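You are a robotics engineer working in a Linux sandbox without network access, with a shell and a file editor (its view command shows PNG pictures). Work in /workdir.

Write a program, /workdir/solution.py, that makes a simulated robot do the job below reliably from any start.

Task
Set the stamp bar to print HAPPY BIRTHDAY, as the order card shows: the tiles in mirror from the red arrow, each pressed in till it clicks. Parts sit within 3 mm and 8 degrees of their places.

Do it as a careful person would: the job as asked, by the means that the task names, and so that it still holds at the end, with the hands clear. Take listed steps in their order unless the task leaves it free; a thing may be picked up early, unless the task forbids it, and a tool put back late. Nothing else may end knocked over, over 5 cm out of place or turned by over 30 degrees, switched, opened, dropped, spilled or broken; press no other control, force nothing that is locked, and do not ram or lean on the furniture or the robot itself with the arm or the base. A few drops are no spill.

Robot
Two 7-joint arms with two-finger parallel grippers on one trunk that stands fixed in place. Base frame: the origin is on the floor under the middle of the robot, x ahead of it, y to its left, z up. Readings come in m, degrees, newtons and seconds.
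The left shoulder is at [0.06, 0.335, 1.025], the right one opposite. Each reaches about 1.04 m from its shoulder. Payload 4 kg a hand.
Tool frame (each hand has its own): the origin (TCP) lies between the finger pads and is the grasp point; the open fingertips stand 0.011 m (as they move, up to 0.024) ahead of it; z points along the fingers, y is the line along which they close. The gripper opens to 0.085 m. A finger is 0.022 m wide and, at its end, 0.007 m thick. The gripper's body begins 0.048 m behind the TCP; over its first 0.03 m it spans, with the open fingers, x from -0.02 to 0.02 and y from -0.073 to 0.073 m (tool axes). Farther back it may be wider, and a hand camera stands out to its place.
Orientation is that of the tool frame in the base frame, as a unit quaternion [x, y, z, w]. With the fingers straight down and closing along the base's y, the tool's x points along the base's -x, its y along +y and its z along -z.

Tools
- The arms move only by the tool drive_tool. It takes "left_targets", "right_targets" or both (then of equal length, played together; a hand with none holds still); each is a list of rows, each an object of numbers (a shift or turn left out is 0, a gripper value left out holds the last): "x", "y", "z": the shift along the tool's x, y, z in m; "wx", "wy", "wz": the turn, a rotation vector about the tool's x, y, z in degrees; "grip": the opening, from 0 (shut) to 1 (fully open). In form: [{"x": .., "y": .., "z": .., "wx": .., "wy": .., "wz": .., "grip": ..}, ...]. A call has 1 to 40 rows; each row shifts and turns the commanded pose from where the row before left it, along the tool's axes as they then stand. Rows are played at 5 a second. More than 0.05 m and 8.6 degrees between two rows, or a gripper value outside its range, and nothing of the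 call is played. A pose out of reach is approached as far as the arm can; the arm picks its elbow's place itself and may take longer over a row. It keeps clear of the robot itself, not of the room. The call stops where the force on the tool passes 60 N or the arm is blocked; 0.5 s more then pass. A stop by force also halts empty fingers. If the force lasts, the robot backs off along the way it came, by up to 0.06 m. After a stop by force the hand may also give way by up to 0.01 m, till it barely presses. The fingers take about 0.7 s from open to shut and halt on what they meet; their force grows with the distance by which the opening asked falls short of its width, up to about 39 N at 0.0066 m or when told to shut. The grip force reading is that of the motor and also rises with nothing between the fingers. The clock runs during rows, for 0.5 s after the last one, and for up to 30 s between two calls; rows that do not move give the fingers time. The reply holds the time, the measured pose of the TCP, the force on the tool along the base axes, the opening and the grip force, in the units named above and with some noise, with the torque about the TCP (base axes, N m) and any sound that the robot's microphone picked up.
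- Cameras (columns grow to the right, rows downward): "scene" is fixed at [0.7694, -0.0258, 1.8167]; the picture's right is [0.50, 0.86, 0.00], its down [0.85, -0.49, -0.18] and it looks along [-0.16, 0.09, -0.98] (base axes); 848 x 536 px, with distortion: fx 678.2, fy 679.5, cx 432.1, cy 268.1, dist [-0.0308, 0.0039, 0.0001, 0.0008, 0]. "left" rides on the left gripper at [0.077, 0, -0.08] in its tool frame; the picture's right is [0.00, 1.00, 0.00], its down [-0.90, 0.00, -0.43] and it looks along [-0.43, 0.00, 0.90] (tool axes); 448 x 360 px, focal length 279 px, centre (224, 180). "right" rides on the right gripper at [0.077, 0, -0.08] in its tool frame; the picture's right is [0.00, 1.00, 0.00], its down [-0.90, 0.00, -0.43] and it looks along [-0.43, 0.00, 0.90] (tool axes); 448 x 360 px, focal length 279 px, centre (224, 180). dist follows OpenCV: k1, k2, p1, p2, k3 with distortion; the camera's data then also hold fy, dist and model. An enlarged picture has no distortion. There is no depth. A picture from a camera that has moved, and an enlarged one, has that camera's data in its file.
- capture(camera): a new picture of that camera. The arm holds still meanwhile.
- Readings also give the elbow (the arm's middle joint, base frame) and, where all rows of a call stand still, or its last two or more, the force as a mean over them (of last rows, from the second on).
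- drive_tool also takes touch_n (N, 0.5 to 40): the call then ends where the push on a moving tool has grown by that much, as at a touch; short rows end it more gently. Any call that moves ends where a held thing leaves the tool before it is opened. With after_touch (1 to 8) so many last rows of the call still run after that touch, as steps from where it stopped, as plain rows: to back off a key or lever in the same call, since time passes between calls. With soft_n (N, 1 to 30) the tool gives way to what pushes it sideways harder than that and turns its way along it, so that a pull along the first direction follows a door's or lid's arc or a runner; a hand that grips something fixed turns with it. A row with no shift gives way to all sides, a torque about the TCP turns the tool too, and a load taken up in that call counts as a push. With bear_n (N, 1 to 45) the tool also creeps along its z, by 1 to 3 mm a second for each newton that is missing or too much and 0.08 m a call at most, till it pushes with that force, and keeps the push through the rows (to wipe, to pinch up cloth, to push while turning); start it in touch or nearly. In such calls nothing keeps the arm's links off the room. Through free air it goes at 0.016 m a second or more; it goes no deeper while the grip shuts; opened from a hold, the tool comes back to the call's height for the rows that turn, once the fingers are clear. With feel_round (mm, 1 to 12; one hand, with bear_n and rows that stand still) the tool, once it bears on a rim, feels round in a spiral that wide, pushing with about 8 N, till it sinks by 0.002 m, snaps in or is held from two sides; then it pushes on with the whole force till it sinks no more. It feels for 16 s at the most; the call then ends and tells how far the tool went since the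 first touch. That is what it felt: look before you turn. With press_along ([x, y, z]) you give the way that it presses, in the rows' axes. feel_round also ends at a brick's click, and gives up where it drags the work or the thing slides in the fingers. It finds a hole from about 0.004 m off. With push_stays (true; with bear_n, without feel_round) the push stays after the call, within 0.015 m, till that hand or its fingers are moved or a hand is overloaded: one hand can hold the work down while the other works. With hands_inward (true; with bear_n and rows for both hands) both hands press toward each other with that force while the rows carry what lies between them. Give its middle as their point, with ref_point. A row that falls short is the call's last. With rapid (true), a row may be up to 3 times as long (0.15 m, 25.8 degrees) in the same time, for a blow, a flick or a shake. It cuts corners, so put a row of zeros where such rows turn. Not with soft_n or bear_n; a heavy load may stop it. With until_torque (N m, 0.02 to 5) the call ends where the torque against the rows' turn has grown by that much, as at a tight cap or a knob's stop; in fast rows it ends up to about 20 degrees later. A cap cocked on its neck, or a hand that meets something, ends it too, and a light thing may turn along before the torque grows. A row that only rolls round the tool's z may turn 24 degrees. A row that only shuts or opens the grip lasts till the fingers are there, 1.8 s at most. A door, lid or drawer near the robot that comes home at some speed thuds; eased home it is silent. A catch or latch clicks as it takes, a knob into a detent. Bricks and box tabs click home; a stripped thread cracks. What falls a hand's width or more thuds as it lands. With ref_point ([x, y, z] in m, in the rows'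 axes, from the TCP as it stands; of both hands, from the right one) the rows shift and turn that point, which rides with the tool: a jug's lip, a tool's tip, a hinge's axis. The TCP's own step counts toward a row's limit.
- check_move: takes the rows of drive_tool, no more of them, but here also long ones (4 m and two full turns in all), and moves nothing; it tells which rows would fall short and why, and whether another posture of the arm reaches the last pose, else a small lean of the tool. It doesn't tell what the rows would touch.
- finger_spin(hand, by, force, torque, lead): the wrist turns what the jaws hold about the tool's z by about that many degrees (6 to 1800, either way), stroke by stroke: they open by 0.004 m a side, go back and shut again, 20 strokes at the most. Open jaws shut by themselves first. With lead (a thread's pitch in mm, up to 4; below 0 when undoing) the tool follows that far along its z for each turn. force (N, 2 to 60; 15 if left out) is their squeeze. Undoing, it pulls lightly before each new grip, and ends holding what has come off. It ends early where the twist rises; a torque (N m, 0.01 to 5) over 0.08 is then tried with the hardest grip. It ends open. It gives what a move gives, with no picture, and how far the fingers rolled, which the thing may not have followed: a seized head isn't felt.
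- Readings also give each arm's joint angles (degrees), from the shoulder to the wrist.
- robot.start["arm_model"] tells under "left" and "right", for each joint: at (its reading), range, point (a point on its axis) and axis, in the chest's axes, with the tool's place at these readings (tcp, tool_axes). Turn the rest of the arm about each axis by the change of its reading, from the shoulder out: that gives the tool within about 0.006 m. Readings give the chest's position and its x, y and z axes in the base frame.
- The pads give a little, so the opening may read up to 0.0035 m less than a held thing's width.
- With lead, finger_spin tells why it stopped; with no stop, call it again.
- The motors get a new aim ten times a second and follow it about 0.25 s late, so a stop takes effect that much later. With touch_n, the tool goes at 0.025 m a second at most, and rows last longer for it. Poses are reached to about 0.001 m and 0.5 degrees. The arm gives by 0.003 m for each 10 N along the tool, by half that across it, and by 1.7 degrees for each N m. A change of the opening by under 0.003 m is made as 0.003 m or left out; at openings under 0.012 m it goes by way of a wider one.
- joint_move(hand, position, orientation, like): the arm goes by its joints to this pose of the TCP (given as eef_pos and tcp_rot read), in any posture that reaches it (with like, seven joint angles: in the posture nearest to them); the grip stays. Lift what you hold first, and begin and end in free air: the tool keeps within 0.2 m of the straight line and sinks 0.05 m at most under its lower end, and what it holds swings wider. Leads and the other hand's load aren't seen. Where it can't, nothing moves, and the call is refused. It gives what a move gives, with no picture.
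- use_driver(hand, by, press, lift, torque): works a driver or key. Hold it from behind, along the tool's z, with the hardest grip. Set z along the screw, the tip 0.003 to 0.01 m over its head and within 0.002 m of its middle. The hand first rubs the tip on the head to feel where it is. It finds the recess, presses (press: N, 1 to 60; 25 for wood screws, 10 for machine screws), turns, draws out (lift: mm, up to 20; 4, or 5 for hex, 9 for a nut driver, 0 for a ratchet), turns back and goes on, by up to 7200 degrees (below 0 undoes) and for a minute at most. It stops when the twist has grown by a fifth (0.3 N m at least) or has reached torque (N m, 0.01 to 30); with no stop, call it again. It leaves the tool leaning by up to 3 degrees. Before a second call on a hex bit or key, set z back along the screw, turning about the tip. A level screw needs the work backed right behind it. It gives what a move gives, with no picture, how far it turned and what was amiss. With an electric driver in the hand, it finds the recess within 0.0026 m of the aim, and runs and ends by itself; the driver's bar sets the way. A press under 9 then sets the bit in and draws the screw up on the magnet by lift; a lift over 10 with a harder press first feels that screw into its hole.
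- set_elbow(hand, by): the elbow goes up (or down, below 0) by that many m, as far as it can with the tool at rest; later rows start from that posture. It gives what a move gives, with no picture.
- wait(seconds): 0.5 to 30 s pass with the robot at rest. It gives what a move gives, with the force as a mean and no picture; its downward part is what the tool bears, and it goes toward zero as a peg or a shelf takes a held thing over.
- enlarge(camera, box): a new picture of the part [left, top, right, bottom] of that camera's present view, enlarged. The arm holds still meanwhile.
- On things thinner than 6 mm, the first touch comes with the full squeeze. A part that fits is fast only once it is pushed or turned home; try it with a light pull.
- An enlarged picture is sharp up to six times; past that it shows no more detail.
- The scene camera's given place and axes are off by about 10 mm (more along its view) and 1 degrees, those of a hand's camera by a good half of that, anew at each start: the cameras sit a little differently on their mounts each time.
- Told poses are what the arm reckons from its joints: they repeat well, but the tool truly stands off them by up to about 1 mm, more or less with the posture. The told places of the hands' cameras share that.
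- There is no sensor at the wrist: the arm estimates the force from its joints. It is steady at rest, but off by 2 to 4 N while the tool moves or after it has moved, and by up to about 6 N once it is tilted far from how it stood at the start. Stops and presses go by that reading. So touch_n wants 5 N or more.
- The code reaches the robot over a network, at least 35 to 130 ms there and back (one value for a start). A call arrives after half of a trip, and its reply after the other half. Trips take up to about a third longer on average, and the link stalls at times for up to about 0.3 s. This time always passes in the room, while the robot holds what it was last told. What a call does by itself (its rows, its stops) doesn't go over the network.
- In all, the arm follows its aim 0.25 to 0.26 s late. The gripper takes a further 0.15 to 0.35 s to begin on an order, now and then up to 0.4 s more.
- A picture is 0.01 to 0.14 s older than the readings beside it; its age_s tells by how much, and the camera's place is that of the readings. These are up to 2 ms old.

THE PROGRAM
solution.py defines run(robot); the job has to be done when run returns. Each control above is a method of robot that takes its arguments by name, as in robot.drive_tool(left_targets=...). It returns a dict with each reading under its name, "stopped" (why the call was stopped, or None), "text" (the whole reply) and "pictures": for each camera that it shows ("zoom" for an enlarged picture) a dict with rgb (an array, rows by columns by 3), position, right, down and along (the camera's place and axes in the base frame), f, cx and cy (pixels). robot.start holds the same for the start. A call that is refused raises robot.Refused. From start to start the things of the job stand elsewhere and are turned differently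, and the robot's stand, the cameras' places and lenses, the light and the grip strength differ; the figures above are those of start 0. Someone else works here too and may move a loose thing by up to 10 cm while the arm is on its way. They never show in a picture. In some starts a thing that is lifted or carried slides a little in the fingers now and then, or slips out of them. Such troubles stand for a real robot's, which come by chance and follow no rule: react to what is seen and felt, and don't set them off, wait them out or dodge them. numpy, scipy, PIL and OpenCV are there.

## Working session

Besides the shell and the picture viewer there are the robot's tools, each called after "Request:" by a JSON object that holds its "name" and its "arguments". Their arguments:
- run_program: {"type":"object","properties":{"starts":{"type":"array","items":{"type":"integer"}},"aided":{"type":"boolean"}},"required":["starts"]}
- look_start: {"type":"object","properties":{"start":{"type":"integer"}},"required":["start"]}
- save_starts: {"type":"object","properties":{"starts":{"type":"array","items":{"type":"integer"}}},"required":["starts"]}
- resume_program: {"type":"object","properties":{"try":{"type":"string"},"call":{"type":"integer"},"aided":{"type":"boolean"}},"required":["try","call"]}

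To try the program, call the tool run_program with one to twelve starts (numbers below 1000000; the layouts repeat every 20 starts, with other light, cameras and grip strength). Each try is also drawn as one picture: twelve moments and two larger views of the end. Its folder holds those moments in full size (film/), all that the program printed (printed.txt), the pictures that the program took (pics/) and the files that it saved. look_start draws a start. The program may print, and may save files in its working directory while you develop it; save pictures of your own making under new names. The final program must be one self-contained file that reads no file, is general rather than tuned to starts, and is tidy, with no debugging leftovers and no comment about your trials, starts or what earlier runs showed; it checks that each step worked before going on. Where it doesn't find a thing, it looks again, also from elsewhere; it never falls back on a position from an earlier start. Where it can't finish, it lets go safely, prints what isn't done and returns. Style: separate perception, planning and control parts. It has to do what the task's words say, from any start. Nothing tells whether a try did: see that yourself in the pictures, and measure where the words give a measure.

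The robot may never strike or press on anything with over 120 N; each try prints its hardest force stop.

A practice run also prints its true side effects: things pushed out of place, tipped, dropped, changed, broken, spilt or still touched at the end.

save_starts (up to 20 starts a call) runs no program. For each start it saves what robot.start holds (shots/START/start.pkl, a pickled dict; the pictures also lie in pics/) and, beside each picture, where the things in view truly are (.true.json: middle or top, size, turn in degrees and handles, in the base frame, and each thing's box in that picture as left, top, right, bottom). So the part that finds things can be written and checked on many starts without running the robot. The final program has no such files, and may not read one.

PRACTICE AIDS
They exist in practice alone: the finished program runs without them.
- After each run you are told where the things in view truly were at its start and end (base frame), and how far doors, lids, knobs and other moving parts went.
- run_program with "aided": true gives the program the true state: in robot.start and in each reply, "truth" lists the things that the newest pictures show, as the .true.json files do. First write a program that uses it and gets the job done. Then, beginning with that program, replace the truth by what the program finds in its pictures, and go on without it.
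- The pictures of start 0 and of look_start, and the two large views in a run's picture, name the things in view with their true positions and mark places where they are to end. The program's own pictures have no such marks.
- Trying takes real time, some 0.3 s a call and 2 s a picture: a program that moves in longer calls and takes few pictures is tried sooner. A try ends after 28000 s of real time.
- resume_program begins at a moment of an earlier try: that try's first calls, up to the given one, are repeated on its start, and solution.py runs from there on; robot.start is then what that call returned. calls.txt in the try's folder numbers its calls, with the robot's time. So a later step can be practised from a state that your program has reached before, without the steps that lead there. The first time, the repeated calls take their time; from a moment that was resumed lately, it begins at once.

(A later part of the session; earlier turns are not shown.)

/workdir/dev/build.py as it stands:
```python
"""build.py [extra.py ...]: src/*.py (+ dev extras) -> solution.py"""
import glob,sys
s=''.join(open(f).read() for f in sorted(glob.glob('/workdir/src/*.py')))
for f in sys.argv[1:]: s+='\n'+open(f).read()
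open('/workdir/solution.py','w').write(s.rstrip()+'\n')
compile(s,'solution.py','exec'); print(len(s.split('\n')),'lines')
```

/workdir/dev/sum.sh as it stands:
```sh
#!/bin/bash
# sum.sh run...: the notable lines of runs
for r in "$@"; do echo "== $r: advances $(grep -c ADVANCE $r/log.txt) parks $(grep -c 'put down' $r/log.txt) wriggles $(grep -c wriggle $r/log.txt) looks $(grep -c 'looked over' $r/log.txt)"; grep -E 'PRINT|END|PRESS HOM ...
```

```bash
cd /workdir; python dev/build.py dev/rec.py dev/x4.py; rm -rf runs/018_* runs/020_*/pics
```

```text
2853 lines
```

Request:
{"name": "run_program", "arguments": {"starts": [100,101,102,103,104,105,106,107,108,109,136,139]}}

```text
start 100: the program ran to its end; ended at 1750 s after 1077 calls; force stops 0; side effects: none; picture: runs/028_start100/film.png
truly, at the start (base frame, m): stamp bar middle [0.65, 0.08, 0.769], turned -90.0 degrees; stamp tile middle [0.596, 0.119, 0.773], turned 65.0 degrees; stamp tile middle [0.562, 0.525, 0.771], turned -175.0 degrees; stamp tile middle [0.68, -0.307, 0.771], turned 17.0 degrees; stamp tile middle [0.526, -0.325, 0.771], turned 17.0 degrees; stamp tile middle [0.72, -0.189, 0.771], turned 149.0 degrees; stamp tile middle [0.804, -0.148, 0.771], turned 66.0 degrees; stamp tile middle [0.732, 0.479, 0.771], turned 69.0 degrees; stamp tile middle [0.73, 0.245, 0.771], turned -132.0 degrees; stamp tile middle [0.486, -0.089, 0.771], turned 100.0 degrees; stamp tile middle [0.708, -0.041, 0.771], turned 162.0 degrees; stamp tile middle [0.492, 0.284, 0.771], turned -114.0 degrees; stamp tile middle [0.738, 0.365, 0.771], turned 117.0 degrees; stamp tile middle [0.587, 0.165, 0.773], turned -115.0 degrees; stamp tile middle [0.487, -0.239, 0.771],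 turned -45.0 degrees; stamp tile middle [0.542, 0.313, 0.777], turned -90.0 degrees
truly, at the end (base frame, m): stamp bar middle [0.651, 0.08, 0.769], turned -90.0 degrees; stamp tile middle [0.651, 0.156, 0.783], turned -90.0 degrees; stamp tile middle [0.562, 0.525, 0.771], turned -175.0 degrees; stamp tile middle [0.652, 0.004, 0.783], turned -90.0 degrees; stamp tile middle [0.652, -0.017, 0.783], turned -90.0 degrees; stamp tile middle [0.651, 0.22, 0.783], turned -90.0 degrees; stamp tile middle [0.652, 0.048, 0.783], turned -90.0 degrees; stamp tile middle [0.651, 0.069, 0.783], turned -90.0 degrees; stamp tile middle [0.73, 0.245, 0.771], turned -132.0 degrees; stamp tile middle [0.651, 0.112, 0.783], turned -90.0 degrees; stamp tile middle [0.651, 0.134, 0.783], turned -90.0 degrees; stamp tile middle [0.652, -0.06, 0.783], turned 90.0 degrees; stamp tile middle [0.651, 0.177, 0.783], turned -90.0 degrees; stamp tile middle [0.652, -0.039, 0.783], turned -90.0 degrees; stamp tile middle [0.652, 0.026, 0.783], turned -90.0 degrees; brown tape roll middle [0.795, 0.08, 0.772], turned 110.0 degrees
truly, parts that move: spray bottle trigger turns from 0 (shut) to 20 (open) degrees: -0 at the start, -0 to -0 on the way, -0 at the end; turntable plate turns from 0 (shut) to 360 (open) degrees: -0 at the start, -0 to -0 on the way, -0 at the end
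slot 2 (A): the tile is not where it was
slot 4 (P): the tile is not where it was
slot 7 (B): the tile is not where it was
slot 10 (T): the tile is not where it was
slot 10 (T): the tile is not where it was
slot 14 (Y): the tile is not where it was
dev: too long

start 101: the program ran to its end; ended at 1061 s after 674 calls; force stops 0; side effects: none; picture: runs/028_start101/film.png
truly, at the start (base frame, m): stamp bar middle [0.535, 0.05, 0.771], turned 106.0 degrees; stamp tile middle [0.5, 0.263, 0.777], turned -90.0 degrees; stamp tile middle [0.434, 0.429, 0.771], turned -98.0 degrees; stamp tile middle [0.556, -0.374, 0.771], turned 172.0 degrees; stamp tile middle [0.481, -0.375, 0.771], turned -131.0 degrees; stamp tile middle [0.392, -0.333, 0.771], turned 135.0 degrees; stamp tile middle [0.388, -0.236, 0.771], turned -82.0 degrees; stamp tile middle [0.397, 0.382, 0.771], turned -82.0 degrees; stamp tile middle [0.405, 0.135, 0.771], turned 156.0 degrees; stamp tile middle [0.664, -0.243, 0.771], turned 81.0 degrees; stamp tile middle [0.404, 0.032, 0.771], turned -166.0 degrees; stamp tile middle [0.509, 0.46, 0.771], turned -76.0 degrees; stamp tile middle [0.642, 0.417, 0.771], turned -65.0 degrees; stamp tile middle [0.598, 0.333, 0.773], turned -53.0 degrees; stamp tile middle [0.627, -0.304, 0.771], turned -91.0 degrees; stamp tile middle [0.5, -0.307, 0.777], turned -90.0 degrees
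truly, at the end (base frame, m): stamp bar middle [0.538, 0.049, 0.771], turned 105.0 degrees; stamp tile middle [0.502, 0.184, 0.785], turned -75.0 degrees; stamp tile middle [0.507, 0.164, 0.785], turned 105.0 degrees; stamp tile middle [0.513, 0.143, 0.785], turned 105.0 degrees; stamp tile middle [0.519, 0.122, 0.785], turned 105.0 degrees; stamp tile middle [0.524, 0.101, 0.785], turned 105.0 degrees; stamp tile middle [0.53, 0.08, 0.785], turned 105.0 degrees; stamp tile middle [0.535, 0.059, 0.785], turned 105.0 degrees; stamp tile middle [0.541, 0.038, 0.784], turned 105.0 degrees; stamp tile middle [0.547, 0.018, 0.784], turned 105.0 degrees; stamp tile middle [0.552, -0.003, 0.784], turned 105.0 degrees; stamp tile middle [0.558, -0.024, 0.784], turned -75.0 degrees; stamp tile middle [0.564, -0.045, 0.784], turned 105.0 degrees; stamp tile middle [0.569, -0.066, 0.784], turned 105.0 degrees; stamp tile middle [0.575, -0.087, 0.784], turned 105.0 degrees; stamp tile middle [0.498, 0.316, 0.777], turned -89.0 degrees
truly, parts that move: spray bottle trigger turns from 0 (shut) to 20 (open) degrees: -0 at the start, -0 to -0 on the way, -0 at the end; turntable plate turns from 0 (shut) to 360 (open) degrees: -0 at the start, -0 to -0 on the way, -0 at the end
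slot 3 (P): the tile is not where it was
slot 3 (P): the tile has left the fingers
slot 4 (P): the tile is not where it was
The bar is set: every tile has been pressed home.

start 102: the program ran to its end; ended at 923 s after 564 calls; force stops 1, the hardest at 60 N; side effects: none; picture: runs/028_start102/film.png
truly, at the start (base frame, m): stamp bar middle [0.55, 0.03, 0.769], turned -90.0 degrees; stamp tile middle [0.431, 0.095, 0.773], turned -117.0 degrees; stamp tile middle [0.517, 0.429, 0.771], turned 62.0 degrees; stamp tile middle [0.406, -0.142, 0.773], turned -139.0 degrees; stamp tile middle [0.47, -0.391, 0.771], turned 143.0 degrees; stamp tile middle [0.574, -0.372, 0.771], turned 64.0 degrees; stamp tile middle [0.617, -0.094, 0.771], turned -166.0 degrees; stamp tile middle [0.403, 0.285, 0.771], turned 6.0 degrees; stamp tile middle [0.499, 0.121, 0.771], turned -4.0 degrees; stamp tile middle [0.384, 0.041, 0.771], turned -84.0 degrees; stamp tile middle [0.467, -0.098, 0.773], turned -132.0 degrees; stamp tile middle [0.419, 0.425, 0.771], turned 148.0 degrees; stamp tile middle [0.603, 0.349, 0.771], turned 149.0 degrees; stamp tile middle [0.449, 0.141, 0.773], turned 38.0 degrees; stamp tile middle [0.631, -0.2, 0.771], turned 61.0 degrees; stamp tile middle [0.442, 0.263, 0.777], turned -90.0 degrees
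truly, at the end (base frame, m): stamp bar middle [0.55, 0.029, 0.769], turned -90.0 degrees; stamp tile middle [0.55, 0.104, 0.783], turned -90.0 degrees; stamp tile middle [0.55, 0.147, 0.783], turned -90.0 degrees; stamp tile middle [0.551, -0.069, 0.783], turned -90.0 degrees; stamp tile middle [0.551, -0.047, 0.783], turned -89.0 degrees; stamp tile middle [0.549, 0.169, 0.783], turned -90.0 degrees; stamp tile middle [0.551, -0.004, 0.783], turned -89.0 degrees; stamp tile middle [0.551, 0.018, 0.783], turned -89.0 degrees; stamp tile middle [0.55, 0.039, 0.783], turned 90.0 degrees; stamp tile middle [0.55, 0.061, 0.783], turned -90.0 degrees; stamp tile middle [0.55, 0.083, 0.783], turned -90.0 degrees; stamp tile middle [0.552, -0.112, 0.783], turned 90.0 degrees; stamp tile middle [0.55, 0.126, 0.783], turned -89.0 degrees; stamp tile middle [0.551, -0.09, 0.783], turned -90.0 degrees; stamp tile middle [0.551, -0.025, 0.783], turned -90.0 degrees; stamp tile middle [0.451, 0.275, 0.777], turned -93.0 degrees
truly, parts that move: spray bottle trigger turns from 0 (shut) to 20 (open) degrees: -0 at the start, -0 to -0 on the way, -0 at the end; turntable plate turns from 0 (shut) to 360 (open) degrees: -0 at the start, -0 to -0 on the way, -0 at the end
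slot 12 (D): the fingers met something on their way down
slot 12 (D): the fingers met something on their way down
The bar is set: every tile has been pressed home.

start 103: the program ran to its end; ended at 1137 s after 722 calls; force stops 0; side effects: none; picture: runs/028_start103/film.png
truly, at the start (base frame, m): stamp bar middle [0.574, 0.063, 0.771], turned -64.0 degrees; stamp tile middle [0.666, 0.259, 0.77], turned 77.0 degrees; stamp tile middle [0.483, 0.461, 0.771], turned 0.0 degrees; stamp tile middle [0.834, -0.161, 0.771], turned 36.0 degrees; stamp tile middle [0.65, -0.316, 0.771], turned -160.0 degrees; stamp tile middle [0.486, -0.191, 0.77], turned -31.0 degrees; stamp tile middle [0.53, -0.312, 0.771], turned 104.0 degrees; stamp tile middle [0.632, 0.526, 0.771], turned -164.0 degrees; stamp tile middle [0.74, 0.484, 0.771], turned -92.0 degrees; stamp tile middle [0.711, -0.058, 0.771], turned 132.0 degrees; stamp tile middle [0.589, -0.322, 0.771], turned -58.0 degrees; stamp tile middle [0.49, 0.322, 0.771], turned 132.0 degrees; stamp tile middle [0.805, 0.444, 0.771], turned 75.0 degrees; stamp tile middle [0.705, 0.228, 0.771], turned 12.0 degrees; stamp tile middle [0.489, -0.159, 0.771], turned 147.0 degrees; stamp tile middle [0.542, 0.313, 0.777], turned -90.0 degrees
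truly, at the end (base frame, m): stamp bar middle [0.576, 0.061, 0.771], turned -63.0 degrees; stamp tile middle [0.542, 0.128, 0.785], turned -63.0 degrees; stamp tile middle [0.522, 0.167, 0.785], turned -63.0 degrees; stamp tile middle [0.619, -0.026, 0.785], turned -64.0 degrees; stamp tile middle [0.609, -0.007, 0.785], turned -63.0 degrees; stamp tile middle [0.513, 0.186, 0.785], turned -63.0 degrees; stamp tile middle [0.59, 0.032, 0.785], turned -63.0 degrees; stamp tile middle [0.58, 0.051, 0.785], turned -63.0 degrees; stamp tile middle [0.571, 0.071, 0.785], turned 117.0 degrees; stamp tile middle [0.561, 0.09, 0.785], turned -63.0 degrees; stamp tile middle [0.551, 0.109, 0.785], turned -63.0 degrees; stamp tile middle [0.638, -0.065, 0.785], turned 117.0 degrees; stamp tile middle [0.532, 0.148, 0.785], turned -63.0 degrees; stamp tile middle [0.629, -0.045, 0.785], turned -64.0 degrees; stamp tile middle [0.6, 0.013, 0.785], turned -63.0 degrees; stamp tile middle [0.543, 0.318, 0.777], turned -91.0 degrees
truly, parts that move: spray bottle trigger turns from 0 (shut) to 20 (open) degrees: -0 at the start, -0 to -0 on the way, -0 at the end; turntable plate turns from 0 (shut) to 360 (open) degrees: -0 at the start, -0 to -0 on the way, -0 at the end
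slot 2 (A): the tile has left the fingers
slot 3 (P): the tile is not where it was
slot 4 (P): the tile is not where it was
The bar is set: every tile has been pressed home.

start 104: the program ran to its end; ended at 966 s after 692 calls; force stops 0; side effects: none; picture: runs/028_start104/film.png
truly, at the start (base frame, m): stamp bar middle [0.434, -0.07, 0.771], turned -123.0 degrees; stamp tile middle [0.45, 0.118, 0.771], turned 139.0 degrees; stamp tile middle [0.58, 0.347, 0.771], turned -123.0 degrees; stamp tile middle [0.44, -0.491, 0.771], turned -7.0 degrees; stamp tile middle [0.487, -0.501, 0.771], turned 103.0 degrees; stamp tile middle [0.34, -0.47, 0.771], turned -161.0 degrees; stamp tile middle [0.388, -0.478, 0.771], turned 172.0 degrees; stamp tile middle [0.473, 0.356, 0.771], turned 133.0 degrees; stamp tile middle [0.339, 0.181, 0.771], turned -149.0 degrees; stamp tile middle [0.539, -0.258, 0.771], turned 134.0 degrees; stamp tile middle [0.541, -0.455, 0.771], turned 114.0 degrees; stamp tile middle [0.375, 0.357, 0.771], turned -158.0 degrees; stamp tile middle [0.333, 0.251, 0.771], turned 10.0 degrees; stamp tile middle [0.57, 0.289, 0.771], turned 128.0 degrees; stamp tile middle [0.606, -0.342, 0.771], turned 112.0 degrees; spray bottle trigger middle [0.678, -0.408, 0.985], turned to -0.0 degrees (shut 0.0, open 20.0)
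truly, at the end (base frame, m): stamp bar middle [0.437, -0.074, 0.771], turned -123.0 degrees; stamp tile middle [0.362, -0.192, 0.786], turned -124.0 degrees; stamp tile middle [0.373, -0.174, 0.786], turned -123.0 degrees; stamp tile middle [0.397, -0.137, 0.786], turned -123.0 degrees; stamp tile middle [0.385, -0.155, 0.786], turned -123.0 degrees; stamp tile middle [0.408, -0.119, 0.786], turned -123.0 degrees; stamp tile middle [0.42, -0.101, 0.785], turned -123.0 degrees; stamp tile middle [0.432, -0.083, 0.785], turned -123.0 degrees; stamp tile middle [0.443, -0.064, 0.785], turned -123.0 degrees; stamp tile middle [0.455, -0.046, 0.785], turned -123.0 degrees; stamp tile middle [0.466, -0.028, 0.785], turned -122.0 degrees; stamp tile middle [0.478, -0.01, 0.784], turned 58.0 degrees; stamp tile middle [0.49, 0.008, 0.784], turned -123.0 degrees; stamp tile middle [0.501, 0.026, 0.784], turned -122.0 degrees; stamp tile middle [0.513, 0.045, 0.784], turned -122.0 degrees; stamp tile middle [0.455, -0.403, 0.777], turned -90.0 degrees
truly, parts that move: spray bottle trigger turns from 0 (shut) to 20 (open) degrees: -0 at the start, -0 to -0 on the way, -0 at the end; turntable plate turns from 0 (shut) to 360 (open) degrees: -0 at the start, -0 to -0 on the way, -0 at the end
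The bar is set: every tile has been pressed home.

start 105: the program ran to its end; ended at 1040 s after 601 calls; force stops 0; side effects: none; picture: runs/028_start105/film.png
truly, at the start (base frame, m): stamp bar middle [0.49, 0.012, 0.769], turned -86.0 degrees; stamp tile middle [0.345, 0.171, 0.771], turned -37.0 degrees; stamp tile middle [0.427, 0.427, 0.771], turned 77.0 degrees; stamp tile middle [0.355, -0.375, 0.771], turned -96.0 degrees; stamp tile middle [0.564, -0.358, 0.771], turned -129.0 degrees; stamp tile middle [0.402, 0.049, 0.773], turned 152.0 degrees; stamp tile middle [0.699, -0.217, 0.771], turned 101.0 degrees; stamp tile middle [0.555, 0.494, 0.771], turned -130.0 degrees; stamp tile middle [0.576, 0.141, 0.771], turned 136.0 degrees; stamp tile middle [0.368, -0.134, 0.773], turned 103.0 degrees; stamp tile middle [0.407, -0.022, 0.773], turned 100.0 degrees; stamp tile middle [0.59, 0.395, 0.771], turned -62.0 degrees; stamp tile middle [0.416, 0.177, 0.773], turned -143.0 degrees; stamp tile middle [0.389, 0.113, 0.773], turned 159.0 degrees; stamp tile middle [0.559, -0.071, 0.771], turned 174.0 degrees; spray bottle trigger middle [0.678, -0.308, 0.985], turned to -0.0 degrees (shut 0.0, open 20.0)
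truly, at the end (base frame, m): stamp bar middle [0.489, 0.013, 0.769], turned -86.0 degrees; stamp tile middle [0.499, -0.127, 0.783], turned -86.0 degrees; stamp tile middle [0.48, 0.131, 0.783], turned -85.0 degrees; stamp tile middle [0.496, -0.084, 0.783], turned -86.0 degrees; stamp tile middle [0.494, -0.063, 0.783], turned -86.0 degrees; stamp tile middle [0.493, -0.041, 0.783], turned -86.0 degrees; stamp tile middle [0.491, -0.02, 0.783], turned -85.0 degrees; stamp tile middle [0.49, 0.002, 0.783], turned -86.0 degrees; stamp tile middle [0.488, 0.023, 0.783], turned -86.0 degrees; stamp tile middle [0.486, 0.045, 0.783], turned -86.0 degrees; stamp tile middle [0.485, 0.067, 0.783], turned -85.0 degrees; stamp tile middle [0.483, 0.088, 0.783], turned -86.0 degrees; stamp tile middle [0.482, 0.11, 0.783], turned -86.0 degrees; stamp tile middle [0.498, -0.106, 0.783], turned -86.0 degrees; stamp tile middle [0.478, 0.153, 0.783], turned -86.0 degrees; stamp tile middle [0.45, 0.315, 0.777], turned -90.0 degrees
truly, parts that move: spray bottle trigger turns from 0 (shut) to 20 (open) degrees: -0 at the start, -0 to -0 on the way, -0 at the end
slot 5 (Y): the fingers met something on their way down
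The bar is set: every tile has been pressed home.

start 106: the program ran to its end; ended at 909 s after 508 calls; force stops 0; side effects: none; picture: runs/028_start106/film.png
truly, at the start (base frame, m): stamp bar middle [0.563, -0.072, 0.769], turned -93.0 degrees; stamp tile middle [0.627, 0.16, 0.771], turned 46.0 degrees; stamp tile middle [0.384, 0.165, 0.771], turned -10.0 degrees; stamp tile middle [0.439, -0.156, 0.773], turned 71.0 degrees; stamp tile middle [0.487, -0.178, 0.773], turned -150.0 degrees; stamp tile middle [0.439, -0.099, 0.773], turned 131.0 degrees; stamp tile middle [0.417, -0.226, 0.771], turned 33.0 degrees; stamp tile middle [0.488, 0.008, 0.773], turned 100.0 degrees; stamp tile middle [0.438, 0.345, 0.771], turned 169.0 degrees; stamp tile middle [0.599, -0.488, 0.771], turned -80.0 degrees; stamp tile middle [0.577, -0.449, 0.773], turned 42.0 degrees; stamp tile middle [0.426, 0.112, 0.772], turned 112.0 degrees; stamp tile middle [0.445, 0.003, 0.773], turned 113.0 degrees; stamp tile middle [0.634, 0.031, 0.771], turned -151.0 degrees; stamp tile middle [0.503, -0.07, 0.772], turned -98.0 degrees; turntable plate middle [0.762, 0.17, 0.871], turned to -0.0 degrees (shut 0.0, open 360.0)
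truly, at the end (base frame, m): stamp bar middle [0.562, -0.073, 0.769], turned -92.0 degrees; stamp tile middle [0.565, 0.003, 0.783], turned -92.0 degrees; stamp tile middle [0.557, -0.192, 0.783], turned -92.0 degrees; stamp tile middle [0.559, -0.148, 0.783], turned -92.0 degrees; stamp tile middle [0.558, -0.17, 0.783], turned -92.0 degrees; stamp tile middle [0.56, -0.127, 0.783], turned -92.0 degrees; stamp tile middle [0.561, -0.105, 0.783], turned -92.0 degrees; stamp tile middle [0.561, -0.084, 0.783], turned -92.0 degrees; stamp tile middle [0.562, -0.062, 0.783], turned -92.0 degrees; stamp tile middle [0.563, -0.04, 0.783], turned -92.0 degrees; stamp tile middle [0.564, -0.019, 0.783], turned -92.0 degrees; stamp tile middle [0.556, -0.213, 0.783], turned 88.0 degrees; stamp tile middle [0.566, 0.024, 0.783], turned -92.0 degrees; stamp tile middle [0.567, 0.046, 0.783], turned -92.0 degrees; stamp tile middle [0.568, 0.067, 0.783], turned -92.0 degrees; stamp tile middle [0.48, -0.416, 0.777], turned -87.0 degrees
truly, parts that move: turntable plate turns from 0 (shut) to 360 (open) degrees: -0 at the start, -0 to -0 on the way, -0 at the end; spray bottle trigger turns from 0 (shut) to 20 (open) degrees: -0 at the start, -0 to -0 on the way, -0 at the end
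The bar is set: every tile has been pressed home.

start 107: the program ran to its end; ended at 1048 s after 610 calls; force stops 0; side effects: none; picture: runs/028_start107/film.png
truly, at the start (base frame, m): stamp bar middle [0.464, -0.036, 0.769], turned -87.0 degrees; stamp tile middle [0.511, 0.204, 0.771], turned 66.0 degrees; stamp tile middle [0.579, 0.091, 0.771], turned -139.0 degrees; stamp tile middle [0.574, -0.288, 0.771], turned -83.0 degrees; stamp tile middle [0.368, -0.089, 0.773], turned -48.0 degrees; stamp tile middle [0.488, -0.424, 0.771], turned 151.0 degrees; stamp tile middle [0.384, -0.182, 0.773], turned 96.0 degrees; stamp tile middle [0.354, 0.086, 0.773], turned -134.0 degrees; stamp tile middle [0.349, -0.027, 0.773], turned 157.0 degrees; stamp tile middle [0.37, -0.424, 0.771], turned 109.0 degrees; stamp tile middle [0.286, -0.332, 0.771], turned -120.0 degrees; stamp tile middle [0.312, 0.415, 0.771], turned 75.0 degrees; stamp tile middle [0.503, 0.273, 0.771], turned 147.0 degrees; stamp tile middle [0.425, 0.165, 0.77], turned 90.0 degrees; stamp tile middle [0.301, -0.43, 0.771], turned 171.0 degrees; spray bottle trigger middle [0.628, -0.358, 0.985], turned to -0.0 degrees (shut 0.0, open 20.0)
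truly, at the end (base frame, m): stamp bar middle [0.464, -0.037, 0.769], turned -87.0 degrees; stamp tile middle [0.46, 0.039, 0.783], turned 93.0 degrees; stamp tile middle [0.471, -0.156, 0.783], turned -87.0 degrees; stamp tile middle [0.468, -0.112, 0.783], turned -87.0 degrees; stamp tile middle [0.47, -0.134, 0.783], turned -86.0 degrees; stamp tile middle [0.467, -0.091, 0.783], turned -87.0 degrees; stamp tile middle [0.466, -0.069, 0.783], turned -87.0 degrees; stamp tile middle [0.465, -0.048, 0.783], turned -87.0 degrees; stamp tile middle [0.463, -0.026, 0.783], turned 93.0 degrees; stamp tile middle [0.462, -0.005, 0.783], turned -87.0 degrees; stamp tile middle [0.461, 0.017, 0.783], turned -87.0 degrees; stamp tile middle [0.472, -0.177, 0.783], turned 94.0 degrees; stamp tile middle [0.458, 0.06, 0.783], turned -87.0 degrees; stamp tile middle [0.457, 0.082, 0.783], turned -87.0 degrees; stamp tile middle [0.456, 0.103, 0.783], turned -87.0 degrees; spray bottle trigger middle [0.628, -0.358, 0.985], turned to -0.0 degrees (shut 0.0, open 20.0)
truly, parts that move: spray bottle trigger turns from 0 (shut) to 20 (open) degrees: -0 at the start, -0 to -0 on the way, -0 at the end; turntable plate turns from 0 (shut) to 360 (open) degrees: -0 at the start, -0 to -0 on the way, -0 at the end
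slot 2 (A): the tile is not where it was
The bar is set: every tile has been pressed home.

start 108: the program ran to its end; ended at 1035 s after 582 calls; force stops 0; side effects: none; picture: runs/028_start108/film.png
truly, at the start (base frame, m): stamp bar middle [0.46, -0.078, 0.769], turned -97.0 degrees; stamp tile middle [0.556, 0.29, 0.771], turned 115.0 degrees; stamp tile middle [0.526, 0.183, 0.771], turned 155.0 degrees; stamp tile middle [0.3, -0.038, 0.771], turned -136.0 degrees; stamp tile middle [0.318, -0.107, 0.773], turned -157.0 degrees; stamp tile middle [0.453, -0.482, 0.771], turned -40.0 degrees; stamp tile middle [0.29, -0.286, 0.771], turned 46.0 degrees; stamp tile middle [0.37, -0.022, 0.773], turned 36.0 degrees; stamp tile middle [0.31, 0.02, 0.772], turned -108.0 degrees; stamp tile middle [0.364, -0.475, 0.771], turned 85.0 degrees; stamp tile middle [0.29, -0.188, 0.771], turned 86.0 degrees; stamp tile middle [0.35, 0.384, 0.771], turned 5.0 degrees; stamp tile middle [0.536, 0.074, 0.771], turned -36.0 degrees; stamp tile middle [0.444, 0.361, 0.771], turned 123.0 degrees; stamp tile middle [0.514, -0.472, 0.771], turned -2.0 degrees; spray bottle trigger middle [0.628, -0.408, 0.985], turned to -0.0 degrees (shut 0.0, open 20.0)
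truly, at the end (base frame, m): stamp bar middle [0.461, -0.075, 0.769], turned -96.0 degrees; stamp tile middle [0.47, 0.001, 0.783], turned 83.0 degrees; stamp tile middle [0.475, 0.044, 0.783], turned -96.0 degrees; stamp tile middle [0.453, -0.15, 0.783], turned -96.0 degrees; stamp tile middle [0.451, -0.171, 0.783], turned -96.0 degrees; stamp tile middle [0.455, -0.128, 0.783], turned -96.0 degrees; stamp tile middle [0.458, -0.107, 0.783], turned -96.0 degrees; stamp tile middle [0.46, -0.085, 0.783], turned -96.0 degrees; stamp tile middle [0.463, -0.064, 0.783], turned -96.0 degrees; stamp tile middle [0.465, -0.042, 0.783], turned -96.0 degrees; stamp tile middle [0.467, -0.021, 0.783], turned -96.0 degrees; stamp tile middle [0.446, -0.214, 0.783], turned -96.0 degrees; stamp tile middle [0.472, 0.022, 0.783], turned -96.0 degrees; stamp tile middle [0.448, -0.193, 0.783], turned -97.0 degrees; stamp tile middle [0.477, 0.065, 0.783], turned -96.0 degrees; stamp tile middle [0.4, -0.407, 0.777], turned -90.0 degrees
truly, parts that move: spray bottle trigger turns from 0 (shut) to 20 (open) degrees: -0 at the start, -0 to -0 on the way, -0 at the end; turntable plate turns from 0 (shut) to 360 (open) degrees: -0 at the start, -0 to -0 on the way, -0 at the end
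slot 1 (H): the tile is not where it was
The bar is set: every tile has been pressed home.

start 109: the program ran to its end; ended at 1014 s after 611 calls; force stops 0; side effects: none; picture: runs/028_start109/film.png
truly, at the start (base frame, m): stamp bar middle [0.67, 0.083, 0.769], turned -93.0 degrees; stamp tile middle [0.602, 0.486, 0.771], turned 62.0 degrees; stamp tile middle [0.598, 0.245, 0.771], turned -125.0 degrees; stamp tile middle [0.827, -0.159, 0.771], turned 30.0 degrees; stamp tile middle [0.769, -0.171, 0.771], turned -73.0 degrees; stamp tile middle [0.535, -0.316, 0.771], turned 5.0 degrees; stamp tile middle [0.681, -0.337, 0.771], turned 109.0 degrees; stamp tile middle [0.511, 0.201, 0.773], turned -78.0 degrees; stamp tile middle [0.713, 0.501, 0.771], turned -16.0 degrees; stamp tile middle [0.585, -0.028, 0.773], turned -42.0 degrees; stamp tile middle [0.586, 0.141, 0.773], turned 20.0 degrees; stamp tile middle [0.545, 0.267, 0.771], turned 136.0 degrees; stamp tile middle [0.734, 0.194, 0.771], turned 169.0 degrees; stamp tile middle [0.491, 0.115, 0.771], turned 113.0 degrees; stamp tile middle [0.592, -0.112, 0.77], turned 115.0 degrees; order card middle [0.56, 0.083, 0.761], turned -86.0 degrees
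truly, at the end (base frame, m): stamp bar middle [0.672, 0.084, 0.769], turned -92.0 degrees; stamp tile middle [0.675, 0.16, 0.783], turned -93.0 degrees; stamp tile middle [0.677, 0.203, 0.783], turned -92.0 degrees; stamp tile middle [0.669, -0.013, 0.783], turned -92.0 degrees; stamp tile middle [0.672, 0.073, 0.783], turned -92.0 degrees; stamp tile middle [0.673, 0.095, 0.783], turned -92.0 degrees; stamp tile middle [0.674, 0.117, 0.783], turned -93.0 degrees; stamp tile middle [0.674, 0.138, 0.783], turned -93.0 degrees; stamp tile middle [0.667, -0.056, 0.783], turned -93.0 degrees; stamp tile middle [0.676, 0.181, 0.783], turned -92.0 degrees; stamp tile middle [0.668, -0.034, 0.783], turned -92.0 degrees; stamp tile middle [0.678, 0.225, 0.783], turned -92.0 degrees; stamp tile middle [0.542, 0.313, 0.777], turned -90.0 degrees; stamp tile middle [0.6, 0.365, 0.777], turned -90.0 degrees; letter holder middle [0.6, 0.365, 0.765], turned -90.0 degrees
truly, parts that move: spray bottle trigger turns from 0 (shut) to 20 (open) degrees: -0 at the start, -0 to -0 on the way, -0 at the end
slot 14 (Y): the fingers met something on their way down
The bar is set: every tile has been pressed home.

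start 136: the program ran to its end; ended at 1739 s after 1357 calls; force stops 0; side effects: none; picture: runs/028_start136/film.png
truly, at the start (base frame, m): stamp bar middle [0.485, 0.046, 0.769], turned -86.0 degrees; stamp tile middle [0.574, 0.365, 0.771], turned 167.0 degrees; stamp tile middle [0.505, 0.435, 0.771], turned -12.0 degrees; stamp tile middle [0.406, -0.076, 0.773], turned -178.0 degrees; stamp tile middle [0.345, -0.373, 0.771], turned -117.0 degrees; stamp tile middle [0.56, -0.082, 0.771], turned 69.0 degrees; stamp tile middle [0.476, -0.241, 0.777], turned 91.0 degrees; stamp tile middle [0.401, 0.081, 0.773], turned -157.0 degrees; stamp tile middle [0.419, 0.206, 0.773], turned 162.0 degrees; stamp tile middle [0.575, -0.373, 0.771], turned -176.0 degrees; stamp tile middle [0.357, -0.166, 0.771], turned 155.0 degrees; stamp tile middle [0.496, 0.493, 0.771], turned -109.0 degrees; stamp tile middle [0.35, 0.192, 0.771], turned 112.0 degrees; stamp tile middle [0.34, 0.273, 0.771], turned 55.0 degrees; stamp tile middle [0.351, -0.259, 0.771], turned -113.0 degrees; spray bottle trigger middle [0.678, -0.308, 0.985], turned to -0.0 degrees (shut 0.0, open 20.0)
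truly, at the end (base frame, m): stamp bar middle [0.485, 0.047, 0.769], turned -86.0 degrees; stamp tile middle [0.574, 0.365, 0.771], turned 167.0 degrees; stamp tile middle [0.505, 0.435, 0.771], turned -12.0 degrees; stamp tile middle [0.492, -0.05, 0.783], turned -86.0 degrees; stamp tile middle [0.49, -0.028, 0.783], turned -86.0 degrees; stamp tile middle [0.475, 0.187, 0.783], turned -86.0 degrees; stamp tile middle [0.487, 0.015, 0.783], turned -86.0 degrees; stamp tile middle [0.486, 0.036, 0.783], turned -86.0 degrees; stamp tile middle [0.419, 0.206, 0.773], turned 162.0 degrees; stamp tile middle [0.482, 0.079, 0.783], turned -86.0 degrees; stamp tile middle [0.481, 0.101, 0.783], turned -86.0 degrees; stamp tile middle [0.496, 0.493, 0.771], turned -109.0 degrees; stamp tile middle [0.35, 0.192, 0.771], turned 112.0 degrees; stamp tile middle [0.493, -0.072, 0.783], turned -86.0 degrees; stamp tile middle [0.489, -0.007, 0.783], turned -86.0 degrees; spray bottle trigger middle [0.678, -0.308, 0.985], turned to -0.0 degrees (shut 0.0, open 20.0)
truly, parts that move: spray bottle trigger turns from 0 (shut) to 20 (open) degrees: -0 at the start, -0 to -0 on the way, -0 at the end; turntable plate turns from 0 (shut) to 360 (open) degrees: -0 at the start, -0 to -0 on the way, -0 at the end
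slot 2 (A): the tile is not where it was
slot 5 (Y): the tile is not where it was
slot 9 (R): the tile is not where it was
slot 13 (A): the tile is not where it was
slot 14 (Y): the tile is not where it was
slot 1 (H): the tile is not where it was
slot 1 (H): the tile is not where it was
slot 1 (H): the tile is not where it was
dev: too long

start 139: the program ran to its end; ended at 1079 s after 664 calls; force stops 0; side effects: none; picture: runs/028_start139/film.png
truly, at the start (base frame, m): stamp bar middle [0.581, 0.025, 0.769], turned -91.0 degrees; stamp tile middle [0.515, 0.215, 0.773], turned -4.0 degrees; stamp tile middle [0.702, 0.417, 0.771], turned 47.0 degrees; stamp tile middle [0.503, 0.018, 0.773], turned -63.0 degrees; stamp tile middle [0.658, -0.084, 0.771], turned -179.0 degrees; stamp tile middle [0.451, -0.116, 0.772], turned 107.0 degrees; stamp tile middle [0.515, -0.385, 0.771], turned -38.0 degrees; stamp tile middle [0.644, 0.162, 0.771], turned -59.0 degrees; stamp tile middle [0.456, 0.2, 0.771], turned -163.0 degrees; stamp tile middle [0.713, -0.243, 0.771], turned -124.0 degrees; stamp tile middle [0.463, -0.342, 0.771], turned -110.0 degrees; stamp tile middle [0.512, 0.173, 0.773], turned 173.0 degrees; stamp tile middle [0.531, 0.448, 0.771], turned -166.0 degrees; stamp tile middle [0.674, 0.272, 0.771], turned -30.0 degrees; stamp tile middle [0.501, -0.132, 0.773], turned -151.0 degrees; order card middle [0.5, 0.046, 0.761], turned -92.0 degrees
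truly, at the end (base frame, m): stamp bar middle [0.58, 0.025, 0.769], turned -90.0 degrees; stamp tile middle [0.581, 0.1, 0.783], turned 90.0 degrees; stamp tile middle [0.58, -0.094, 0.783], turned -90.0 degrees; stamp tile middle [0.58, -0.073, 0.783], turned -90.0 degrees; stamp tile middle [0.58, -0.051, 0.783], turned -90.0 degrees; stamp tile middle [0.58, -0.029, 0.783], turned -90.0 degrees; stamp tile middle [0.58, -0.008, 0.783], turned -90.0 degrees; stamp tile middle [0.58, 0.014, 0.783], turned -90.0 degrees; stamp tile middle [0.58, 0.035, 0.783], turned 90.0 degrees; stamp tile middle [0.581, 0.057, 0.783], turned -90.0 degrees; stamp tile middle [0.581, 0.079, 0.783], turned -90.0 degrees; stamp tile middle [0.58, -0.116, 0.783], turned 90.0 degrees; stamp tile middle [0.581, 0.122, 0.783], turned -90.0 degrees; stamp tile middle [0.581, 0.143, 0.783], turned -90.0 degrees; stamp tile middle [0.581, 0.165, 0.783], turned -90.0 degrees; stamp tile middle [0.492, 0.26, 0.777], turned -90.0 degrees
truly, parts that move: turntable plate turns from 0 (shut) to 360 (open) degrees: -0 at the start, -0 to -0 on the way, -0 at the end; spray bottle trigger turns from 0 (shut) to 20 (open) degrees: -0 at the start, -0 to -0 on the way, -0 at the end
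slot 3 (P): the tile is not where it was
slot 9 (R): the tile has left the fingers
slot 11 (H): the fingers met something on their way down
The bar is set: every tile has been pressed home.
```

```bash
cd /workdir; bash dev/sum.sh runs/028_*; grep -c UNTANGLE runs/028_*/log.txt | cut -d: -f2 | tr '\n' ' '; grep -c "would fall" runs/028_*/log.txt | cut -d: -f2 | tr '\n' ' '
```

```text
== runs/028_start100: advances 26 parks 6 wriggles 12 looks 62
[357] PRINT slot 2 (A): the tile is not where it was call 182
[442] PRINT slot 4 (P): the tile is not where it was call 245
[643] PRINT slot 7 (B): the tile is not where it was call 380
[1029]   bar 612 NOT SEEN
[1029]  FIND BAR AGAIN
[1063] PRINT slot 10 (T): the tile is not where it was call 635
[1222] PRINT slot 10 (T): the tile is not where it was call 731
[1662] PRINT slot 14 (Y): the tile is not where it was call 1019
[1745] PRINT TOO LONG
[1745] END real 4208 cpu 799
== runs/028_start101: advances 22 parks 7 wriggles 14 looks 3
[388] PRINT slot 3 (P): the tile is not where it was call 207
[411]   # 228  ['stopped in row 6 (right hand): the held thing left the tool; the commanded pose is now the measured one']
[412] PRINT slot 3 (P): the tile has left the fingers call 229
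[494]  plan P:1.09[ 0.518 -0.211  0.781]y51t91 side -1 cost 43.5 PARK [ 0.512 -0.144] ROUGH tilt 0/0 cpu 3.2
[523]  plan P:1.11[ 0.504 -0.141  0.77 ]y-45t91 side -1 cost 46.6 PARK [ 0.632 -0.18 ] ROUGH tilt 0/0 cpu 3.7
[543]  plan P:1.11[ 0.631 -0.171  0.77 ]y-99t91 side -1 cost 49.7 PARK [0.596 0.06 ] ROUGH tilt 0/0 cpu 4.1
[552]  plan P:1.12[ 0.63  -0.17   0.769]y-115t90 side -1 cost 49.8 PARK [0.596 0.06 ] ROUGH tilt 0/0 cpu 3.6
[590] PRINT slot 4 (P): the tile is not where it was call 346
[1061] END real 2943 cpu 362
== runs/028_start102: advances 17 parks 0 wriggles 15 looks 2
[603]   # 358 40.0 ['stops so far: 1, the hardest at 60 N', 'stopped in row 2 (left hand): the force on the tool passed its limit 
[611]  PRESS HOME
[712] PRINT slot 12 (D): the fingers met something on their way down call 435
[799] PRINT slot 12 (D): the fingers met something on their way down call 477
[923] END real 2797 cpu 358
== runs/028_start103: advances 28 parks 10 wriggles 14 looks 3
[327]   # 175  ['stopped in row 7 (left hand): the held thing left the tool; the commanded pose is now the measured one']
[328] PRINT slot 2 (A): the tile has left the fingers call 176
[384] PRINT slot 3 (P): the tile is not where it was call 220
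[478] PRINT slot 4 (P): the tile is not where it was call 279
[817]  plan D:1.17[0.803 0.444 0.777]y75t1 side 1 cost 50.4 PARK [0.668 0.108] ROUGH tilt 36/36 cpu 8.9
[836]  plan D:1.12[0.805 0.445 0.772]y75t0 side 1 cost 51.7 PARK [0.668 0.108] ROUGH tilt 36/36 cpu 9.5
[944]  plan None:0.88[0.625 0.164 0.769]y92t90 side 1 cost 45.3 PARK [0.656 0.084] ROUGH tilt 0/0 cpu 0.6
[957]  plan None:0.99[0.624 0.163 0.77 ]y119t90 side 1 cost 44.7 PARK [0.656 0.084] ROUGH tilt 0/0 cpu 0.7
[988]  plan A:1.16[0.654 0.093 0.77 ]y101t91 side -1 cost 42.8 PARK [0.644 0.096] ROUGH tilt 12/12 cpu 4.7
[1137] END real 3004 cpu 367
== runs/028_start104: advances 17 parks 1 wriggles 14 looks 0
[461]  PRESS HOME
[714]  PRESS HOME
[823]  PRESS HOME
[834]  PRESS HOME
[844]  PRESS HOME
[853]  PRESS HOME
[863]  PRESS HOME
[873]  PRESS HOME
[883]  PRESS HOME
[893]  PRESS HOME
[903]  PRESS HOME
[913]  PRESS HOME
[921]  PRESS HOME
[930]  PRESS HOME
== runs/028_start105: advances 16 parks 1 wriggles 15 looks 1
[552] PRINT slot 5 (Y): the fingers met something on their way down call 295
[1040] END real 3283 cpu 505
== runs/028_start106: advances 16 parks 2 wriggles 14 looks 0
[909] END real 2838 cpu 379
== runs/028_start107: advances 19 parks 4 wriggles 14 looks 1
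[401]   bar 181 NOT SEEN
[401]  FIND BAR AGAIN
[487] PRINT slot 2 (A): the tile is not where it was call 223
[1048] END real 3004 cpu 405
== runs/028_start108: advances 18 parks 2 wriggles 14 looks 1
[436] PRINT slot 1 (H): the tile is not where it was call 184
[481]  PRESS HOME
[1035] END real 3149 cpu 472
== runs/028_start109: advances 21 parks 6 wriggles 14 looks 1
[834] PRINT slot 14 (Y): the fingers met something on their way down call 510
[869]  plan None:0.98[ 0.591 -0.114  0.771]y-125t90 side -1 cost 44.2 PARK [ 0.728 -0.144] ROUGH tilt 0/0 cpu 5.4
[882]  plan None:0.94[ 0.59  -0.113  0.769]y-145t90 side -1 cost 43.9 PARK [ 0.728 -0.144] ROUGH tilt 0/0 cpu 5.2
[900]  plan None:0.94[ 0.729 -0.135  0.769]y-171t90 side -1 cost 47.5 PARK [0.596 0.144] ROUGH tilt 6/6 cpu 4.7
[910]  plan None:0.97[ 0.732 -0.135  0.769]y169t90 side -1 cost 47.4 PARK [0.596 0.144] ROUGH tilt 6/6 cpu 4.2
[1014] END real 2846 cpu 352
== runs/028_start136: advances 23 parks 0 wriggles 9 looks 136
[480] PRINT slot 2 (A): the tile is not where it was call 269
[609] PRINT slot 5 (Y): the tile is not where it was call 365
[903] PRINT slot 9 (R): the tile is not where it was call 574
[1205] PRINT slot 13 (A): the tile is not where it was call 872
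[1394] PRINT slot 14 (Y): the tile is not where it was call 1045
[1427]   bar 1071 NOT SEEN
[1427]  FIND BAR AGAIN
[1465] PRINT slot 1 (H): the tile is not where it was call 1104
[1484] PRINT slot 1 (H): the tile is not where it was call 1120
[1517] PRINT slot 1 (H): the tile is not where it was call 1138
[1737] PRINT TOO LONG
[1737] END real 4201 cpu 793
== runs/028_start139: advances 22 parks 5 wriggles 15 looks 3
[400] PRINT slot 3 (P): the tile is not where it was call 202
[660]   # 388  ['stopped in row 8 (right hand): the held thing left the tool; the commanded pose is now the measured one']
[661] PRINT slot 9 (R): the tile has left the fingers call 389
[682]  plan None:0.97[ 0.631 -0.059  0.769]y93t90 side -1 cost 43.2 PARK [ 0.656 -0.048] ROUGH tilt 6/6 cpu 3.6
[690]  plan R:1.16[ 0.63 -0.06  0.77]y-158t91 side -1 cost 43.1 PARK [ 0.656 -0.048] ROUGH tilt 6/6 cpu 3.3
[844] PRINT slot 11 (H): the fingers met something on their way down call 510
[1079] END real 3073 cpu 424
0 0 1 0 1 0 1 0 0 0 3 0 0 17 18 0 38 0 2 13 0 0 64 25 
```

```bash
cd /workdir; ls runs/028_start100 | tr '\n' ' '; for s in 100 136; do echo; echo == $s; grep -E 'SURVEY|lens|calibrated|looked round' runs/028_start$s/log.txt | cut -c1-900; done
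```

```text
calls.txt film film.png log.txt pics printed.txt rec0.pkl rec1.pkl rec2.pkl rec3.pkl rec4.pkl rec5.pkl rec6.pkl rec7.pkl solution.py state.pkl state1019.pkl state182.pkl state245.pkl state380.pkl state635.pkl state731.pkl 
== 100
[120]  looked round left 4 72
[129]  calibrated left [0.6509 0.0809 0.7792] [ 0.   -0.01]
[156]  looked round right 4 91
[164]  calibrated right [0.6508 0.0798 0.7792] [-0.  -0.1]
[315] SURVEY call 152 real 1444 cpu 193 bar [0.6508 0.0798 0.7792] -90 16 D:1.15[0.738 0.366 0.774]y117t1 B:1.17[0.731 0.479 0.774]y69t1 H:1.16[0.597 0.123 0.775]y65t9 A:1.16[0.588 0.167 0.773]y-115t1 H:1.17[0.493 0.285 0.77 ]y-114t1 Y:1.17[ 0.72  -0.192  0.773]y148t1 M:1.10[ 0.66  -0.153  0.776]y-90t1 V:1.09[ 0.601 -0.258  0.778]y-90t0 P:1.17[ 0.527 -0.326  0.775]y17t2 R:1.15[ 0.489 -0.092  0.774]y99t1 A:1.15[0.564 0.525 0.772]y-176t1 P:1.18[ 0.681 -0.308  0.774]y17t1 L:1.13[0.544 0.313 0.778]y-90t2 T:1.16[ 0.709 -0.042  0.771]y161t1 *:1.15[ 0.802 -0.145  0.774]y66t1 Y:1.16[ 0.486 -0.239  0.775]y-45t0
[315]  lens [ 0.1 -0.1  0.2] mount [ 3.7  2.3 -7.8] [ 0.43  0.28 -0.04] [0.0168 0.0326]
[315]  lens [-0.1 -0.  -1.1] mount [-2.  -4.5  3. ] [-0.25 -0.26  0.04] [ 0.0358 -0.1023]

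== 136
[119]  looked round left 4 71
[127]  calibrated left [0.4853 0.0463 0.7792] [0.02 0.  ]
[153]  looked round right 4 90
[161]  calibrated right [0.4854 0.0461 0.7797] [-0.   -0.02]
[293] SURVEY call 140 real 1157 cpu 174 bar [0.4854 0.0461 0.7797] -85 11 R:1.09[ 0.576 -0.374  0.772]y-176t1 Y:1.10[ 0.561 -0.082  0.77 ]y69t1 M:1.14[ 0.535 -0.192  0.778]y-89t1 V:1.12[ 0.477 -0.295  0.776]y-90t1 Y:1.18[ 0.353 -0.261  0.772]y-113t1 P:1.17[ 0.349 -0.374  0.776]y-117t1 *:1.13[ 0.48  -0.244  0.782]y91t1 P:1.10[ 0.409 -0.077  0.778]y-178t1 T:1.18[ 0.36  -0.167  0.772]y155t0 B:1.12[0.402 0.079 0.776]y-158t0 A:1.15[0.504 0.436 0.77 ]y-12t1
[293]  lens [0.  0.  0.3] mount [-1.4 -9.6  3. ] [-0.53 -0.16  0.44] [-0.063   0.0356]
[293]  lens [-0.  -0.1 -0.9] mount [-5.4  3.1 23.2] [-0.27 -0.61 -0.65] [ 0.0039 -0.0717]
```

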